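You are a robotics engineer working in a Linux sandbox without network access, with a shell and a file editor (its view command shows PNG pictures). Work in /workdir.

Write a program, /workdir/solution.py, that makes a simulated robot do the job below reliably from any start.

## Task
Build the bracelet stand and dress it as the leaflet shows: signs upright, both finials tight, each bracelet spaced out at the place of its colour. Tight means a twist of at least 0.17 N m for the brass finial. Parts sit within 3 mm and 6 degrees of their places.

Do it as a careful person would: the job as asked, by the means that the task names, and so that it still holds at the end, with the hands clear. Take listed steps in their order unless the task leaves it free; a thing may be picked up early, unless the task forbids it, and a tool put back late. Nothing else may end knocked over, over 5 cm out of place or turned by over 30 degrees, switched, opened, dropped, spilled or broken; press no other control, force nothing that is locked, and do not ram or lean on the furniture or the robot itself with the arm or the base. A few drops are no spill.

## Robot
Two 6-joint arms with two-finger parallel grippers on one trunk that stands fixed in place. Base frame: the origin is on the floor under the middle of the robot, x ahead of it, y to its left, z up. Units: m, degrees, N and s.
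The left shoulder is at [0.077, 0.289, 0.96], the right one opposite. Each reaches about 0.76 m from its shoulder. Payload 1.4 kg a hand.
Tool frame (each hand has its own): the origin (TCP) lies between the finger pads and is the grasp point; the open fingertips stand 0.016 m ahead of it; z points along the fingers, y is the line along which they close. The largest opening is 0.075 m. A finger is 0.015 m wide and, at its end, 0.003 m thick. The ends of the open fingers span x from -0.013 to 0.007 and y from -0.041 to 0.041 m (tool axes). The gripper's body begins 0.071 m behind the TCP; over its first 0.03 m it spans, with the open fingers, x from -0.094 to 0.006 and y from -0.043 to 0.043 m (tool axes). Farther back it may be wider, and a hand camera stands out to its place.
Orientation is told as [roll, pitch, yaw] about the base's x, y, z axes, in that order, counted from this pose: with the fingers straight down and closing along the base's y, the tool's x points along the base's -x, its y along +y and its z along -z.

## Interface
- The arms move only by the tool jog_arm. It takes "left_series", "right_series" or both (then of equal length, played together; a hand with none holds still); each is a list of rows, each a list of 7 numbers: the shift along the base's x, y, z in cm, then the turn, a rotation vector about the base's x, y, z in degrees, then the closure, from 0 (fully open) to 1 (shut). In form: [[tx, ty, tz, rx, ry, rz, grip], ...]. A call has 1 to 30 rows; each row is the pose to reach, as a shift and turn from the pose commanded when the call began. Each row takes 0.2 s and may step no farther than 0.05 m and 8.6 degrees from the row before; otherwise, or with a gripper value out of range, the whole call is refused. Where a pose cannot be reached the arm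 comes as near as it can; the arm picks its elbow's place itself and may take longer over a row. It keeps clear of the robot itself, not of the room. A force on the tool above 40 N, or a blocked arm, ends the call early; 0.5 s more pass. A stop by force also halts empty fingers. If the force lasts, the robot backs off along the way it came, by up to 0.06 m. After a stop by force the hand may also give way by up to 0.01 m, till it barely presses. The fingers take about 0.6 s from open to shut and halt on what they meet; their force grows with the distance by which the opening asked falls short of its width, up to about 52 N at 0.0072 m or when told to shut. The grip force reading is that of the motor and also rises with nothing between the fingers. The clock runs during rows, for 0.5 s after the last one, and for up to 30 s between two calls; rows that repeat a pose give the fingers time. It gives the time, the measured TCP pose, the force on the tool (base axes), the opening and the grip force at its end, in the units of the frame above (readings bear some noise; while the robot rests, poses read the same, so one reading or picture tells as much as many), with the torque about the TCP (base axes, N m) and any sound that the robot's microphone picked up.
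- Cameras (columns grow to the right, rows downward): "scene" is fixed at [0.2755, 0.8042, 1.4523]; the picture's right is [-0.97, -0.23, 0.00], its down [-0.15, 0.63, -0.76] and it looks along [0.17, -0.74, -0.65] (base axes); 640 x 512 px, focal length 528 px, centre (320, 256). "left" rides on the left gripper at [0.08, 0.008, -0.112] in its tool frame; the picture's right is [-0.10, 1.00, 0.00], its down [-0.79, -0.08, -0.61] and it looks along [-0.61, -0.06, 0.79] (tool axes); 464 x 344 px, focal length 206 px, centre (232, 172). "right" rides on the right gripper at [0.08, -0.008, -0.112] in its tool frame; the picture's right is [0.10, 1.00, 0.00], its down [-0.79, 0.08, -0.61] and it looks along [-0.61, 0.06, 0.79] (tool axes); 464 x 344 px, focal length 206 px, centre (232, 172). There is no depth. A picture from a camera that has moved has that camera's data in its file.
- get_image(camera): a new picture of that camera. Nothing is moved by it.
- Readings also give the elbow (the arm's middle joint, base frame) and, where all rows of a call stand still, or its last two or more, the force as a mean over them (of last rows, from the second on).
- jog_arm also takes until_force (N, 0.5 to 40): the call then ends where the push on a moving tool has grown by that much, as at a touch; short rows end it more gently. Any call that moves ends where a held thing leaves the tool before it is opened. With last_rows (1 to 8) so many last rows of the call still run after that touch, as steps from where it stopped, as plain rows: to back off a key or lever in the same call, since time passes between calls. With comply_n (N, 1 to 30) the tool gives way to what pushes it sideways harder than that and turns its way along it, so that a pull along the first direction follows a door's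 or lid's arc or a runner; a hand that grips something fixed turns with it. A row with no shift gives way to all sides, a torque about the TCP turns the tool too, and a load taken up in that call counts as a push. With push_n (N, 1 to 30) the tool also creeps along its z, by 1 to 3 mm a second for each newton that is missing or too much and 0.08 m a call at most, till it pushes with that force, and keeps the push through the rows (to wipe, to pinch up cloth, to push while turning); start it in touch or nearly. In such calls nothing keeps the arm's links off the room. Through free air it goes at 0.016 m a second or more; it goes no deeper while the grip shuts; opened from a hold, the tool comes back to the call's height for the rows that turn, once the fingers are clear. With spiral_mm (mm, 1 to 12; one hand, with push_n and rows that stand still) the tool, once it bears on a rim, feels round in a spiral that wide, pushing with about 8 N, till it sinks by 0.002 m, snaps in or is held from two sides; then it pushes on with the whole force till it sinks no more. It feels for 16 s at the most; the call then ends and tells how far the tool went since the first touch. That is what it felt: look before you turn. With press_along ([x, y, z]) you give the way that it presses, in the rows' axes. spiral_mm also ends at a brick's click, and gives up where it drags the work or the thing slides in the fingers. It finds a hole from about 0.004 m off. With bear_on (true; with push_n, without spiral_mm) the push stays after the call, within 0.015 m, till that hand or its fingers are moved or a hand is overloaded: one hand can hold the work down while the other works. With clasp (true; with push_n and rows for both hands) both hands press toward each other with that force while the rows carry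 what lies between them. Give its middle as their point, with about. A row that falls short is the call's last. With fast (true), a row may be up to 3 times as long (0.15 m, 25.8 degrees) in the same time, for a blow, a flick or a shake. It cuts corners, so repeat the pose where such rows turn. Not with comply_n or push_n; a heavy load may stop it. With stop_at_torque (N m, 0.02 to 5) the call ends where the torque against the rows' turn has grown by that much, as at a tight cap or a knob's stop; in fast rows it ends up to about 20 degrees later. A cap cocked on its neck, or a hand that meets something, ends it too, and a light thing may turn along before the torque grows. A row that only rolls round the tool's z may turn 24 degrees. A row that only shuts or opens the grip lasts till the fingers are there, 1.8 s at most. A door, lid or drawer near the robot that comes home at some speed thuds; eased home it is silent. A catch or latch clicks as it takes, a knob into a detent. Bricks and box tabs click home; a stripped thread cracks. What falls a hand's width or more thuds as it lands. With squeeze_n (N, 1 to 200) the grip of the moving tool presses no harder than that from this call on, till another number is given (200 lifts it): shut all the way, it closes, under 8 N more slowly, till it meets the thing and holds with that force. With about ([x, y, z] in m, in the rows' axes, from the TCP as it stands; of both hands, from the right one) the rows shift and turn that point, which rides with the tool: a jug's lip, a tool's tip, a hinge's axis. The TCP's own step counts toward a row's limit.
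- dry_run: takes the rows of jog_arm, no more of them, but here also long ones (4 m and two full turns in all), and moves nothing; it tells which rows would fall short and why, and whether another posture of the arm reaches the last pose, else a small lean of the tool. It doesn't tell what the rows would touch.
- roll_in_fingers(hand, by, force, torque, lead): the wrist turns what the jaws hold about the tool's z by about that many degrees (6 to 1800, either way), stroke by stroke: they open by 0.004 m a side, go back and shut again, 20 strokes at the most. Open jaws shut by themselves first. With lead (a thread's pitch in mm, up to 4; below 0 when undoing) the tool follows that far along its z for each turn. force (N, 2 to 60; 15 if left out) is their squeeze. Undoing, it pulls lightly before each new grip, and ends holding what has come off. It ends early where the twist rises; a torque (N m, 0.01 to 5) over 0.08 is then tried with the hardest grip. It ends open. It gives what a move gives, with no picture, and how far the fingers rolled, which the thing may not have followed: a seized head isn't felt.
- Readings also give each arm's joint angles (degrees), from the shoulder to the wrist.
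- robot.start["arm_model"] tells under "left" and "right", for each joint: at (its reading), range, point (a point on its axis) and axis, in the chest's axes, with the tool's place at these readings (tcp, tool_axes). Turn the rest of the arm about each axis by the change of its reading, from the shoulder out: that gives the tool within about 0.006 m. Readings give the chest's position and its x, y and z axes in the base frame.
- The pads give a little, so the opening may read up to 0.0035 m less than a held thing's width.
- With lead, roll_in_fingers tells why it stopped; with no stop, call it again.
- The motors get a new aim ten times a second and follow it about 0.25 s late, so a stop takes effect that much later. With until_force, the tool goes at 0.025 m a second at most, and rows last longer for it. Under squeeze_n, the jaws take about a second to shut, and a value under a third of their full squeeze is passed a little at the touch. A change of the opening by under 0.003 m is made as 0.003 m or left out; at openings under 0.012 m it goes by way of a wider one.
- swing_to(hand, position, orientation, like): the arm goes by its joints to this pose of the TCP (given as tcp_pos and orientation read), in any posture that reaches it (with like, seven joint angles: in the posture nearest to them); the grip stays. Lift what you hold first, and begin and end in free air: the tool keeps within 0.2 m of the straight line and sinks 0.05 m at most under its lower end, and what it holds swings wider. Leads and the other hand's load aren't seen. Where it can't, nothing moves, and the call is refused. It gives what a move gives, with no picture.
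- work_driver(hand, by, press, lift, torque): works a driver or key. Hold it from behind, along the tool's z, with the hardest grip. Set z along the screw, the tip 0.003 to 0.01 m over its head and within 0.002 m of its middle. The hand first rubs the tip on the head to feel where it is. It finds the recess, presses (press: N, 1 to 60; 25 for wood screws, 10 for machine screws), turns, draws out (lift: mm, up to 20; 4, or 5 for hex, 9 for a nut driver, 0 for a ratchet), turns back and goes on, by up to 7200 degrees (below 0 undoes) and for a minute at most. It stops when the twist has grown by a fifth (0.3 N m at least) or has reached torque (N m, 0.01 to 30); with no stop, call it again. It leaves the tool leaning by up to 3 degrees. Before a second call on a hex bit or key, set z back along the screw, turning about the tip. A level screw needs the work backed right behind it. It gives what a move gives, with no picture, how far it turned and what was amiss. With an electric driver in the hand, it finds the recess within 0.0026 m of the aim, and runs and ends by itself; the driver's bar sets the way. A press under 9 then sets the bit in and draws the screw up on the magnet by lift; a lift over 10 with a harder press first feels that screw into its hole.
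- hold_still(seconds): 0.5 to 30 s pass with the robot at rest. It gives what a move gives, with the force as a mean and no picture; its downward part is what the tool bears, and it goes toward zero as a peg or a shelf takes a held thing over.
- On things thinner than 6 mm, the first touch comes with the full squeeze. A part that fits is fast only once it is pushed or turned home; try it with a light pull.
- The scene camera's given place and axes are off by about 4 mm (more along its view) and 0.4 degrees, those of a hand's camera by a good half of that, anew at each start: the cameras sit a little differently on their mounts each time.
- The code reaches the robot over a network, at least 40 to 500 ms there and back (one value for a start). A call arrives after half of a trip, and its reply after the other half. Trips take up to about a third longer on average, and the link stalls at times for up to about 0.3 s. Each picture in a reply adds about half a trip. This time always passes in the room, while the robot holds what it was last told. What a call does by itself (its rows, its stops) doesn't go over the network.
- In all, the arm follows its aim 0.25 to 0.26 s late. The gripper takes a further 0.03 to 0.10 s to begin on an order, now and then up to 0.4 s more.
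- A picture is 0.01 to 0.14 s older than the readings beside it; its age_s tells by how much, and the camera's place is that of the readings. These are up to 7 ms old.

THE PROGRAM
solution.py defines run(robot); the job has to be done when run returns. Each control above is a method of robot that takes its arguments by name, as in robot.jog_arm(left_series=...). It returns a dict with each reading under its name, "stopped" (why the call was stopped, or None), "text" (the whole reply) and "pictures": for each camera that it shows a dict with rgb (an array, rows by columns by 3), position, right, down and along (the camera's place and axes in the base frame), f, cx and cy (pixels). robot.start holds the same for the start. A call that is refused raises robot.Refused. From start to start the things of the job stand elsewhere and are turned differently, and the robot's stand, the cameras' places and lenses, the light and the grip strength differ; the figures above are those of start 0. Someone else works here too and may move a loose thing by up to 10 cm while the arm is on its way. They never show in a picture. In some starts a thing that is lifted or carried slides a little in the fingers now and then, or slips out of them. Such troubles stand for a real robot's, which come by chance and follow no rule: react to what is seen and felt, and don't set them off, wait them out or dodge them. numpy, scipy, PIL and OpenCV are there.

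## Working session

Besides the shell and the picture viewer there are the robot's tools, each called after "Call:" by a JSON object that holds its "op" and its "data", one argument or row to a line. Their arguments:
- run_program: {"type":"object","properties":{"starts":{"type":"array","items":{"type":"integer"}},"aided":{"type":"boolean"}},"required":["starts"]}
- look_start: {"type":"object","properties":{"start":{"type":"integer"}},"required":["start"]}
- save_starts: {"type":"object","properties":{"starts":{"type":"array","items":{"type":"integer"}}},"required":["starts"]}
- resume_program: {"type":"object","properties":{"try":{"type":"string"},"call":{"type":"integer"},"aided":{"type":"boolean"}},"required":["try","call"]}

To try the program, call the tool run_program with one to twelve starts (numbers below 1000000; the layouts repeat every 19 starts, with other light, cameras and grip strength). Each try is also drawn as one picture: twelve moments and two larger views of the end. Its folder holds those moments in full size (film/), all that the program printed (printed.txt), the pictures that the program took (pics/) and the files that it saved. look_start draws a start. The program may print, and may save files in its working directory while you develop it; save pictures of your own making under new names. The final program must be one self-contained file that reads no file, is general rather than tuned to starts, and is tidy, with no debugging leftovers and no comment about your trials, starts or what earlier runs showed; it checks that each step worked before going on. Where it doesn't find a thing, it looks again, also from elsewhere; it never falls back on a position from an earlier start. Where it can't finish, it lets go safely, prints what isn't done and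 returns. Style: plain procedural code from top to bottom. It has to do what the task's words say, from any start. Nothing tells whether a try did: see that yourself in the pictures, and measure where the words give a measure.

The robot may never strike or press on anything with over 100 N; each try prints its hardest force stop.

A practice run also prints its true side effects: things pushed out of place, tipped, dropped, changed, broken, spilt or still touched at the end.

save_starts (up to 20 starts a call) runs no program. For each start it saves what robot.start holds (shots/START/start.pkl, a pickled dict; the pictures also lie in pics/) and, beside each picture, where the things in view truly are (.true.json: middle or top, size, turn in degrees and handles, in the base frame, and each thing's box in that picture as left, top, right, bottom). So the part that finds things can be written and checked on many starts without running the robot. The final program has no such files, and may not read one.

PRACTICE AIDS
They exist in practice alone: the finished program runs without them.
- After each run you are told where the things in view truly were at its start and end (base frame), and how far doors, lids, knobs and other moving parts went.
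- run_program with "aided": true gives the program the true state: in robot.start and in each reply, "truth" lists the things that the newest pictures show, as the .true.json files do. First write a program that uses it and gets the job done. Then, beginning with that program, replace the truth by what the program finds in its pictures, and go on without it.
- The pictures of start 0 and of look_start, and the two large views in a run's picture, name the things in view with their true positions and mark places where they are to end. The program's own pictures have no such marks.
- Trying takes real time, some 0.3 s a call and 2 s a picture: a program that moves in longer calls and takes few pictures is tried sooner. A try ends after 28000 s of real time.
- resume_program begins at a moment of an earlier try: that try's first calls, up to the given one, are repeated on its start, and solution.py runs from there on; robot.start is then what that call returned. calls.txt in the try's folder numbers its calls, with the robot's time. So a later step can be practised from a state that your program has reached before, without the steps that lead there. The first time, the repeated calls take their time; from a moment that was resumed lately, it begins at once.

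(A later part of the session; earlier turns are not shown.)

```bash
cd /workdir/dev; wc -l src/*.py; cat build.sh; cat full.py; cat cont.py; cat hooks.py
```

```text
     5 src/p0_head.py
   149 src/p1_arm.py
   187 src/p2_shapes.py
   408 src/p3_vision.py
   139 src/p4_calib.py
   107 src/p5_room.py
   112 src/p6_move.py
   224 src/p7_look.py
   156 src/p8_plan.py
   232 src/p9_carry.py
   152 src/pa_base.py
   136 src/pb_fit.py
    91 src/pc_screw.py
   154 src/pd_job.py
  2252 total
#!/bin/bash
# usage: build.sh [dev main file] [state pickle]  -> solution.py
cd /workdir
if [ -n "$1" ]; then
  echo "import os,sys; PRE=('numpy' in sys.modules,os.environ.get('OPENBLAS_NUM_THREADS'),os.environ.get('OMP_NUM_THREADS')); os.environ['OPENBLAS_NUM_THREADS']=os.environ['OMP_NUM_THREADS']='1'" > solution.py
  cat dev/src/p*.py dev/hooks.py dev/$1 >> solution.py
else cat dev/src/p*.py > solution.py; fi
python -m py_compile solution.py && wc -l solution.py
_run=run
def run(robot):
    robot=spy(robot)
    try: _run(robot)
    except Exception: traceback.print_exc(limit=-3)
    print('END calls',len(LOG['calls']),'cpu',round(_time.process_time())); dump()
def run(robot):
    robot=spy(robot); a=from_mark(robot); todo=a[0] if a else leaflet_steps()
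    for t in todo: t['tries']=0
    try:
        if not a: face_base(robot); clear_round(robot)
        assemble(robot,todo); stand_clear(robot); print('left',[t['part'] for t in todo])
    except Exception: traceback.print_exc(limit=-3)
    print('END calls',len(LOG['calls']),'cpu',round(_time.process_time())); dump()

# ---- dev hooks
import pickle,time as _time,traceback
np.set_printoptions(precision=2,suppress=True,linewidth=200)
LOG={'shots':[],'calls':[],'marks':[]}; TRUTH={}
def spy(robot):
    class Spy:
        Refused=robot.Refused; start=robot.start
        def get_image(self,camera):
            r=robot.get_image(camera=camera); p=dict(r['pictures'][camera]); p['cam']=camera; del p['rgb']
            if camera in ARMS:
                a=ARMS[camera]; p.update(w=a['width'],way=np.copy(a['way']),held=a.get('held'),hold=a.get('hold'),things={n:dict(t) for n,t in THINGS.items()},arm={k:a[k] for k in('errors','mount','cast') if k in a})
            p['truth']=r.get('truth'); p['call']=len(LOG['calls']); TRUTH['now']=r.get('truth'); [TRUTH.update(base=pose(rot([0,0,t['yaw']+90]),t['centre'][:2]+[.768])) for t in r.get('truth') or [] if 'base' in t['name']]; LOG['shots'].append(p); LOG['calls'].append(('pic',camera)); return r
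        def __getattr__(self,n):
            def f(**k):
                r=getattr(robot,n)(**k); LOG['calls'].append((n,{a:b for a,b in k.items() if 'series' not in a},{a:b for a,b in r.items() if a not in('pictures','truth')},k.get('left_series',k.get('right_series')),{h:np.copy(ARMS[h].get('aim')) for h in SIDE})); TRUTH['reply']=r; return r
            return f
    return Spy()
def dump():
    pickle.dump(LOG,open('log.pkl','wb'))
def begin(robot):
    for arm in ARMS.values(): arm.update(grip=0.0,held=None)
    note(robot.start)
    for hand in SIDE: swing(robot,hand,posture(hand,*SURVEY[0]))
def err(hand,T):
    D=tool_of(hand); return np.r_[(D-T)[:3,3]*1000,turn_of(D@inv(T))]
import copy; cv2.setNumThreads(1)
def state():
    return copy.deepcopy({'things':THINGS,'table':TABLE,'arms':ARMS})
def mark(name):
    LOG['marks'].append((name,len(LOG['calls']),state()))
def restore(st,robot):
    THINGS.clear(); THINGS.update(st['things']); TABLE[:]=st['table']
    for h in SIDE: ARMS[h].clear(); ARMS[h].update(st['arms'][h])
    note(robot.start) if 'left_tcp_pos' in robot.start else None

def resume(robot,s=None,file=None):
    st=pickle.load(open(file,'rb')) if file else pickle.load(open('/workdir/dev/worlds.pkl','rb'))[s][2]
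    restore(st,robot)
def wrench(hand):
    r=TRUTH['reply']; return np.r_[r[hand+'_wrist_force'],r[hand+'_torque']]
def off(A,B): return np.r_[(A-B)[:3,3]*1000,turn_of(A@inv(B))]
def fmt(x):
    if isinstance(x,np.ndarray): return '['+' '.join(('%.1f' if np.abs(x).max(initial=0)>1 or x.size>3 else '%.3f')%v for v in x.ravel())+']'
    return '%.4g'%x if isinstance(x,(float,np.floating)) else str(x)
def true_miss(step):
    ts=TRUTH.get('now') or []
    B=TRUTH.get('base')
    if not ts or B is None: return
    key={'bar':'velvet'}.get(step['family'],step['family']); want=step['place'][:3,3]-SAG*(key=='bracelet')+UP*({'short post':.063,'tall post':.106}.get(step['part'],0))
    c=[(put(inv(B),[t['centre']])[0]-want,t) for t in ts if key in t['name']]
    if c:
        d,t=min(c,key=lambda e:np.linalg.norm(e[0])); print('  TRUE',step['part'],fmt(d*1000),'yaw %.0f tilt %s'%(wrap(t['yaw']-yaw_of(B),90),t['tilt']))
def dbg(*a):
    if a[0]=='TRUE': true_miss(a[1])
    elif a[0]=='MARK': LOG['marks'].append((a[1],len(LOG['calls']),state(),copy.deepcopy(a[2:]))); print('@',len(LOG['marks'])-1,a[1],'call',len(LOG['calls']),'shot',len(LOG['shots']),'cpu',round(_time.process_time()),flush=True)
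    else: print(' ',*map(fmt,a))
def tr(robot,h,*keys):
    for t in robot.get_image(camera=h).get('truth') or []:
        if any(k in t['name'] for k in keys) and np.hypot(*(np.array(t['centre'])-THINGS['base']['pose'][:3,3])[:2])<.17: print('   T',t['name'],t['centre'],t['yaw'],t['tilt'])
def flatten():
    for n,t in THINGS.items():
        if t['kind'] in('collar','finial') and t['state']=='loose': t['pose'][2,3]=TABLE_Z+RESTS[t['kind']]['upright'][0][2,3]
def from_mark(robot):
    st=pickle.load(open('/tmp/mark.pkl','rb')); restore(st[2],robot); return st[3] if len(st)>3 else None
```

```bash
cd /workdir/dev; cat src/p0_head.py src/p1_arm.py src/p2_shapes.py
```

```text
import numpy as np
import cv2
from scipy.optimize import least_squares, linear_sum_assignment
from scipy.sparse.csgraph import dijkstra
from scipy.spatial.transform import Rotation
# ---------------------------------------------------------------- poses

def rot(turn):
    """Rotation matrix (or matrices) of a rotation vector in degrees."""
    return Rotation.from_rotvec(np.asarray(turn, float), degrees=True).as_matrix()


def turn_of(R):
    return Rotation.from_matrix(R[..., :3, :3]).as_rotvec(degrees=True)


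def pose(R=np.eye(3), p=(0, 0, 0)):
    R, p = np.asarray(R, float), np.asarray(p, float)
    T = np.zeros(np.broadcast_shapes(R.shape[:-2], p.shape[:-1]) + (4, 4))
    T[..., :3, :3], T[..., :3, 3], T[..., 3, 3] = R, p, 1
    return T


def shift(x=0.0, y=0.0, z=0.0):
    return pose(p=(x, y, z))


def spin(x=0.0, y=0.0, z=0.0):
    return pose(rot((x, y, z)))


def nudge(step):
    """The pose of a shift (mm) and a turn (degrees) given as six numbers."""
    return pose(rot(step[..., 3:]), step[..., :3] / 1000)


def inv(T):
    R = np.swapaxes(T[..., :3, :3], -1, -2)
    return pose(R, -np.einsum("...ij,...j->...i", R, T[..., :3, 3]))


def put(T, points):
    """Points (n, 3) carried by a pose, or by each of many poses."""
    return np.asarray(points, float) @ np.swapaxes(T[..., :3, :3], -1, -2) + T[..., None, :3, 3]


def moved(T, step):
    return pose(T[..., :3, :3], T[..., :3, 3] + step)


def turned(T, turn, about):
    R = rot(turn)
    return pose(R @ T[:3, :3], about + R @ (T[:3, 3] - about))


def blend(A, B, parts):
    """Poses at the given fractions of the straight way from A to B."""
    parts = np.asarray(parts, float)[:, None]
    return pose(rot(parts * turn_of(B @ inv(A))) @ A[:3, :3], A[:3, 3] + parts * (B[:3, 3] - A[:3, 3]))


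def gap(A, B):
    """Distance and angle between two poses."""
    return (np.linalg.norm(A[..., :3, 3] - B[..., :3, 3], axis=-1),
            np.linalg.norm(turn_of(A @ inv(B)), axis=-1))


def yaw_of(T):
    return np.degrees(np.arctan2(T[1, 0], T[0, 0]))


def wrap(angle, period=360.0):
    return (angle + period / 2) % period - period / 2


def unit(v):
    return v / np.maximum(np.linalg.norm(v, axis=-1, keepdims=True), 1e-12)


def downward(heading=0.0, tilt=0.0, lean=0.0):
    """Tool with the fingers down, tilted toward its heading and leant about its own x."""
    return spin(z=heading) @ spin(y=180 - tilt) @ spin(x=lean)


# ---------------------------------------------------------------- kinematics

SIDE = {"left": 1.0, "right": -1.0}
OTHER = {"left": "right", "right": "left"}
JOINT_RANGE = np.array([[-148, 173], [-88, 118], [2, 175], [-88, 88], [2, 178], [-118, 118]], float)
UPPER_ARM, FOREARM, FOREARM_BEND, WRIST = 0.264, 0.2522, 13.76, 0.074
HAND = np.array([0.044, 0.0, 0.1663])
FULL_OPEN = 0.075
CAMERA_MOUNT = {"left": pose(rot([-28.46, -31.36, 91.73]), [0.0795, 0.0079, -0.1127]),
                "right": pose(rot([-30.57, -27.70, 81.06]), [0.0795, -0.0081, -0.1118])}


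def shoulder(hand):
    return np.array([0.06, 0.3 * SIDE[hand], 0.96])


def about_axis(axis, angle):
    c, s = np.cos(np.radians(angle)), np.sin(np.radians(angle))
    i, j = (axis + 1) % 3, (axis + 2) % 3
    R = np.zeros(np.shape(angle) + (3, 3))
    R[..., axis, axis], R[..., i, i], R[..., j, j], R[..., i, j], R[..., j, i] = 1, c, c, -s, s
    return R


def chain(hand, q):
    """Elbow, wrist pitch joint, wrist frame and tool pose for joint angles (..., 6)."""
    s, q = SIDE[hand], np.moveaxis(np.asarray(q, float), -1, 0)
    R = about_axis(2, -s * q[0])
    elbow = shoulder(hand) + 0.02 * R[..., 0] + UPPER_ARM * (R @ about_axis(1, q[1]))[..., 2]
    knuckle = elbow + FOREARM * (R @ about_axis(1, q[1] + q[2] - FOREARM_BEND))[..., 2]
    R = R @ about_axis(1, q[1] + q[2] + q[3])
    wrist = pose(R, knuckle + WRIST * R[..., 2])
    R = R @ about_axis(0, -s * (q[4] - 90)) @ about_axis(2, -s * q[5])
    return elbow, knuckle, wrist, pose(R, wrist[..., :3, 3] + R @ HAND)


def forward(hand, q):
    return chain(hand, q)[3]


def inverse(hand, T):
    """Joint angles (elbow up) for tool poses; NaN where the arm is too short."""
    s = SIDE[hand]
    w = np.moveaxis(T[..., :3, 3] - T[..., :3, :3] @ HAND - shoulder(hand), -1, 0)
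    heading = np.degrees(np.arctan2(w[1], w[0]))
    A = about_axis(2, -heading) @ T[..., :3, :3]
    pitch = np.arctan2(A[..., 0, 2], A[..., 2, 2]) % (2 * np.pi)
    swing = np.degrees(np.arcsin(np.clip(-A[..., 1, 2], -1, 1)))
    roll = np.degrees(np.arctan2(A[..., 1, 0], A[..., 1, 1]))
    r, z = np.hypot(w[0], w[1]) - 0.02 - WRIST * np.sin(pitch), w[2] - WRIST * np.cos(pitch)
    c = (r * r + z * z - UPPER_ARM ** 2 - FOREARM ** 2) / (2 * UPPER_ARM * FOREARM)
    bend = np.where(np.abs(c) <= 1, np.arccos(np.clip(c, -1, 1)), np.nan)
    lean = np.degrees(np.arctan2(r, z) - np.arctan2(FOREARM * np.sin(bend), UPPER_ARM + FOREARM * np.cos(bend)))
    elbow = np.degrees(bend) + FOREARM_BEND
    return np.stack([-s * heading, lean, elbow, np.degrees(pitch) - lean - elbow, 90 - s * swing, -s * roll], -1)


def jacobian(hand, q):
    """Tool shift (m) and turn (rad) for each radian of each joint."""
    T = forward(hand, np.vstack([q, q + 0.01 * np.eye(6)]))
    return np.vstack([(T[1:, :3, 3] - T[0, :3, 3]).T, np.radians(turn_of(T[1:] @ inv(T[0]))).T]) / np.radians(0.01)


def weight_torque(hand, q):
    """Torque (N m) with which each joint holds the arm up."""
    steps = np.asarray(q)[..., None, :] + np.vstack([np.zeros(6), 0.01 * np.eye(6)])
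    elbow, knuckle, wrist, tool = chain(hand, steps)
    body = put(tool, [[-0.044, 0, -0.11]])[..., 0, 2]
    height = 1.22 * elbow[..., 2] + 0.72 * knuckle[..., 2] + 0.64 * wrist[..., 2, 3] + 0.6 * body
    return 9.81 * (height[..., 1:] - height[..., :1]) / np.radians(0.01)


# ---------------------------------------------------------------- shapes of the things (sizes in mm)

TABLE_Z = 0.74
# Materials: mean and spread of log red/green, log blue/green and log brightness, each relative to the table top.
MATERIALS = {
    "table": (0.01, -0.01, -0.15, 0.02, 0.035, 0.35),
    "walnut": (0.35, -0.21, -0.95, 0.045, 0.05, 0.35),
    "oak": (0.25, -0.35, -0.7, 0.06, 0.08, 0.4),
    "brass": (0.27, -0.68, -0.9, 0.08, 0.22, 0.4),
    "velvet": (-0.03, 0.16, -1.05, 0.03, 0.045, 0.4),
    "grey": (0.02, 0.05, -0.9, 0.03, 0.04, 0.4),
    "pale": (0.0, 0.02, -0.3, 0.03, 0.04, 0.35),
    "paper": (-0.01, 0.1, 0.0, 0.03, 0.05, 0.3),
    "black": (0.08, 0.0, -2.1, 0.11, 0.1, 0.5),
    "red": (1.0, 0.0, -1.2, 0.25, 0.08, 0.35),
    "laced": (0.14, -0.22, -0.6, 0.07, 0.1, 0.45),
}
MATERIAL = {name: k for k, name in enumerate(MATERIALS)}
AXES = np.eye(3)


def spaced(half, step):
    n = int(np.ceil(2 * half / step))
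    return (np.arange(n) + 0.5) * 2 * half / n - half


def block(size, centre, material, step=6):
    """A box as edge samples (point, direction, two face normals, outline only), skin samples, solid and opaque cores."""
    half, centre = np.array(size) / 2, np.array(centre, float)
    edges, skin = [], []
    for k in range(3):
        i, j = (k + 1) % 3, (k + 2) % 3
        for a in (-1, 1):
            for b in (-1, 1):
                corner = centre + a * half[i] * AXES[i] + b * half[j] * AXES[j]
                edges += [np.r_[corner + t * AXES[k], AXES[k], a * AXES[i], b * AXES[j], 0] for t in spaced(half[k], step)]
            skin += [np.r_[centre + a * half[k] * AXES[k] + u * AXES[i] + v * AXES[j], a * AXES[k], MATERIAL[material]]
                     for u in spaced(half[i], step) for v in spaced(half[j], step)]
    return {"edges": edges, "skin": skin, "solids": [(pose(p=centre), half, -1)], "cores": [(pose(p=centre), half)]}


def drum(radius, length, centre, axis, material, cap=None, wall=None, step=6):
    """The same for a cylinder along one axis, or for a tube with that wall."""
    centre, along = np.array(centre, float), AXES[axis]
    ray = lambda a: np.cos(a) * AXES[(axis + 1) % 3] + np.sin(a) * AXES[(axis + 2) % 3]
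    edges, skin = [], []
    for a in np.arange(32) * np.pi / 16:
        edges += [np.r_[centre + radius * ray(a) + t * along, along, ray(a - np.pi / 32), ray(a + np.pi / 32), 1]
                  for t in spaced(length / 2, 1.5 * step)]
    for r, out, paint in [(radius, 1, material)] + ([(radius - wall, -1, cap)] if wall else []):
        for a in spaced(np.pi, min(step / r, 0.4)):
            edges += [np.r_[centre + r * ray(a) + end * length / 2 * along, ray(a + np.pi / 2), end * along, out * ray(a), 0]
                      for end in (-1, 1)]
            skin += [np.r_[centre + r * ray(a) + t * along, out * ray(a), MATERIAL[paint]] for t in spaced(length / 2, step)]
    frame = lambda a, r: pose(np.array([ray(a), ray(a + np.pi / 2), along]).T, centre + r * ray(a))
    if wall:
        solid = (frame(0, 0), np.array([wall, wall, length]) / 2, radius - wall / 2)
        cores = [(frame(a, solid[2]), np.array([wall - 1, radius / 2, length]) / 2) for a in np.arange(12) * np.pi / 6]
    else:
        skin += [np.r_[centre + r * ray(a) + end * length / 2 * along, end * along, MATERIAL[cap or material]]
                 for end in (-1, 1) for r in spaced(radius / 2, step) + radius / 2 for a in spaced(np.pi, step / r)]
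        solid = (frame(0, 0), np.array([radius, radius, length / 2]), 0)
        cores = [(frame(a, 0), solid[1] * [0.69, 0.69, 1]) for a in (0, np.pi / 4)]
    return {"edges": edges, "skin": skin, "solids": [solid], "cores": cores}


def mouth(size, centre, up, material, step=4):
    """The rim of a rectangular hole in a level face, and what is seen in it."""
    half, centre, normal = np.array(size) / 2, np.array(centre, float), up * AXES[2]
    edges = [np.r_[centre + a * half[1 - k] * AXES[1 - k] + t * AXES[k], AXES[k], normal, normal, 0]
             for k in (0, 1) for a in (-1, 1) for t in spaced(half[k], step)]
    skin = [np.r_[centre + [u, v, 0], normal, MATERIAL[material]]
            for u in spaced(half[0], step) for v in spaced(half[1], step)] if material else []
    return {"edges": edges, "skin": skin, "solids": [], "cores": [], "holes": [(pose(p=centre), np.r_[half, 1], -1)]}


def patch(piece):
    """Only the colour of a piece."""
    return {**piece, "edges": [], "solids": [], "cores": []}


def distance_to(solids, points):
    """Signed distance from points to the nearest solid: a box, or a cylinder or tube with that middle radius."""
    frames, halves, middles = solids
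    local = put(inv(frames), points)
    across = np.abs(np.hypot(local[..., :1], local[..., 1:2]) - middles[:, None, None]) * [1, 0]
    over = np.abs(np.where(middles[:, None, None] < 0, local, np.concatenate([across, local[..., 2:]], -1))) - halves[:, None]
    return (np.linalg.norm(np.maximum(over, 0), axis=-1) + np.minimum(over.max(-1), 0)).min(0)


def stacked(rows):
    """Rows of a pose and sizes in mm as one array for each column, in m."""
    frames, *sizes = map(np.array, zip(*rows))
    return pose(frames[:, :3, :3], frames[:, :3, 3] / 1000), *[size / 1000 for size in sizes]


def shape(*pieces):
    """Join pieces; skin that lies in a hole or against another piece is dropped."""
    order, skin = np.random.default_rng(0).permutation, []
    for piece in pieces:
        others = [solid for other in pieces if other is not piece for solid in other["solids"] + other.get("holes", [])]
        own = np.reshape(piece["skin"], (-1, 7))
        skin += list(own[distance_to(stacked(others), own[:, :3] / 1000) > 0.0001] if others else own)
    edges, skin = order([row for piece in pieces for row in piece["edges"]]), order(skin)
    edges[:, :3] /= 1000
    skin[:, :3] /= 1000
    frames, cores = stacked([core for piece in pieces for core in piece["cores"]])
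    return {"edges": edges, "skin": skin, "frames": frames, "cores": cores - 0.0003,
            "solids": stacked([solid for piece in pieces for solid in piece["solids"]]),
            "radius": np.linalg.norm(edges[:, :3], axis=1).max(), "middle": pose(p=(edges[:, :3].min(0) + edges[:, :3].max(0)) / 2)}


def finger_shape():
    """The outline of the open fingers as their camera sees it."""
    corners = np.array([[-41.6, 2, -23.3], [-26.2, 0.5, -8.1], [-9.7, 0.6, 14.9], [4.8, 0, 15], [4.8, 2.9, 15.4],
                        [4.8, 7.8, -11.6], [4.8, 15.1, -29.1], [4.8, 21.2, -43.8]]) + [0, 500 * FULL_OPEN, 0]
    edges = [np.r_[((a + b) / 2 + t * unit(b - a)) / 1000, unit(b - a), [0.6, 0, -0.8] * 2, 0]
             for line in (corners, corners * [1, -1, 1]) for a, b in zip(line, line[1:])
             for t in spaced(np.linalg.norm(b - a) / 2, 3)]
    return {"edges": np.array(edges), "frames": np.zeros((0, 4, 4)), "cores": np.zeros((0, 3))}


def post_shape(shaft):
    return shape(block((20, 20, shaft), (0, 0, shaft / 2), "oak"), block((14, 14, TENON), (0, 0, shaft + TENON / 2), "oak"),
                 drum(2.4, STUD, (0, 0, shaft + TENON + STUD / 2), 2, "brass", step=4))


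def sign_shape(material):
    return shape(block((4, 54, 54), (0, 0, 0), material, 5))


TENON, STUD, HUB = 44, 12, 46
SHAFT = {"short post": 71, "tall post": 156}
SOCKET_X = {"short post": -30, "tall post": 66}
SLOT_X, SLOT_Y = -86, {"cream sign": 64, "black sign": 0, "red sign": -64}
POCKET_X = (-72, -24, 24, 72)
SHAPES = {
    "base": shape(block((208, 204, 28), (0, 0, -14), "walnut", 8),
                  *[mouth((21, 21), (x, 0, 0), 1, "black") for x in SOCKET_X.values()],
                  *[mouth((5.2, 55.4), (SLOT_X, y, 0), 1, "black", 7) for y in SLOT_Y.values()]),
    "stand": shape(block((208, 204, 28), (0, 0, -14), "walnut", 50), block((6, 184, 34), (SLOT_X, 0, 17), "pale", 50),
                   *[block((66, 250, SHAFT[post] + 36), (x, 0, SHAFT[post] / 2 + 18), "velvet", 50) for post, x in SOCKET_X.items()]),
    "slab": shape(block((206, 206, 28), (0, 0, -14), "walnut", 8)),
    "bar": shape(block((36, HUB, HUB), (0, 0, 0), "oak"), *[mouth((15, 15), (0, 0, 23 * up), up, None) for up in (-1, 1)],
                 *[drum(22, 107, (71.5 * end, 0, 0), 0, "velvet", "brass", step=8) for end in (-1, 1)]),
    "short post": post_shape(SHAFT["short post"]),
    "tall post": post_shape(SHAFT["tall post"]),
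    "collar": shape(*[block((40, 9, 9), (0, 15.5 * end, 0), "brass", 4) for end in (-1, 1)],
                    *[block((9, 40, 9), (15.5 * end, 0, 0), "brass", 4) for end in (-1, 1)]),
    "finial": shape(drum(12, 14.5, (0, 0, -3.75), 2, "brass", step=4), drum(8, 5, (0, 0, 6), 2, "brass", step=4),
                    mouth((5, 5), (0, 0, -11), -1, "black", 2)),
    "cream sign": sign_shape("pale"),
    "black sign": sign_shape("black"),
    "red sign": sign_shape("red"),
    "bracelet": shape(drum(31.7, 19.5, (0, 0, 0), 0, "laced", "black", wall=2.4)),
    "tray": shape(block((210, 72, 16), (0, 0, 0), "grey", 8), *[mouth((26, 54), (x, 0, 8), 1, "grey", 8) for x in POCKET_X]),
    "rack": shape(block((104, 72, 22), (0, 0, 0), "pale")),
    "holder": shape(block((44, 94, 30), (0, 0, 0), "pale")),
    "leaflet": shape(block((3, 420, 310), (0, 0, 155), "paper", 50), patch(block((3.4, 420, 10), (0, 0, 6), "paper", 8)),
                     patch(block((3, 420, 20), (0, 0, -15), "table", 10)),
                     {**block((200, 430, 315), (103, 0, 157), "paper", 200), "edges": [], "skin": []}),
    "trunk": shape(block((370, 910, 36), (-20, 0, 839), "black", 50), block((90, 90, 900), (-100, 0, 1200), "black", 90)),
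    "guard": shape(block((370, 910, 57), (-20, 0, 828.5), "black", 400)),
    "low clutter": shape(block((900, 1600, 75), (600, 0, 37), "table", 400)),
    "high clutter": shape(block((900, 1600, 75), (600, 0, 37), "table", 400), block((700, 1600, 215), (720, 0, 107), "table", 400),
                          block((300, 1600, 270), (870, 0, 135), "table", 400)),
    "fingers": finger_shape(),
}
# The ways in which each kind lies on the table, and the turn after which it looks the same.
POST_RESTS = {"upright": (shift(z=0.006), 90), "standing": (shift(), 90), "lying": (shift(z=0.01) @ spin(y=90), 360)}
SIGN_RESTS = {"upright": (shift(z=0.033), 180), "lying": (shift(z=0.002) @ spin(y=90), 360)}
RESTS = {
    "base": {"upright": (shift(z=0.028), 360)},
    "slab": {"upright": (shift(z=0.028), 90)},
    "bar": {"upright": (shift(z=0.023), 180), "lying": (shift(z=0.023) @ spin(x=90), 180)},
    "short post": POST_RESTS, "tall post": POST_RESTS,
    "collar": {"upright": (shift(z=0.0045), 90)},
    "finial": {"upright": (shift(z=0.011), 1), "lying": (shift(z=0.012) @ spin(y=90), 360),
               "upturned": (shift(z=0.011) @ spin(y=180), 1)},
    "cream sign": SIGN_RESTS, "black sign": SIGN_RESTS, "red sign": SIGN_RESTS,
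    "bracelet": {"upright": (shift(z=0.035), 180), "lying": (shift(z=0.01) @ spin(y=90), 1)},
    "tray": {"upright": (shift(z=0.008), 180)},
    "leaflet": {"upright": (spin(y=31), 90)},
}
```

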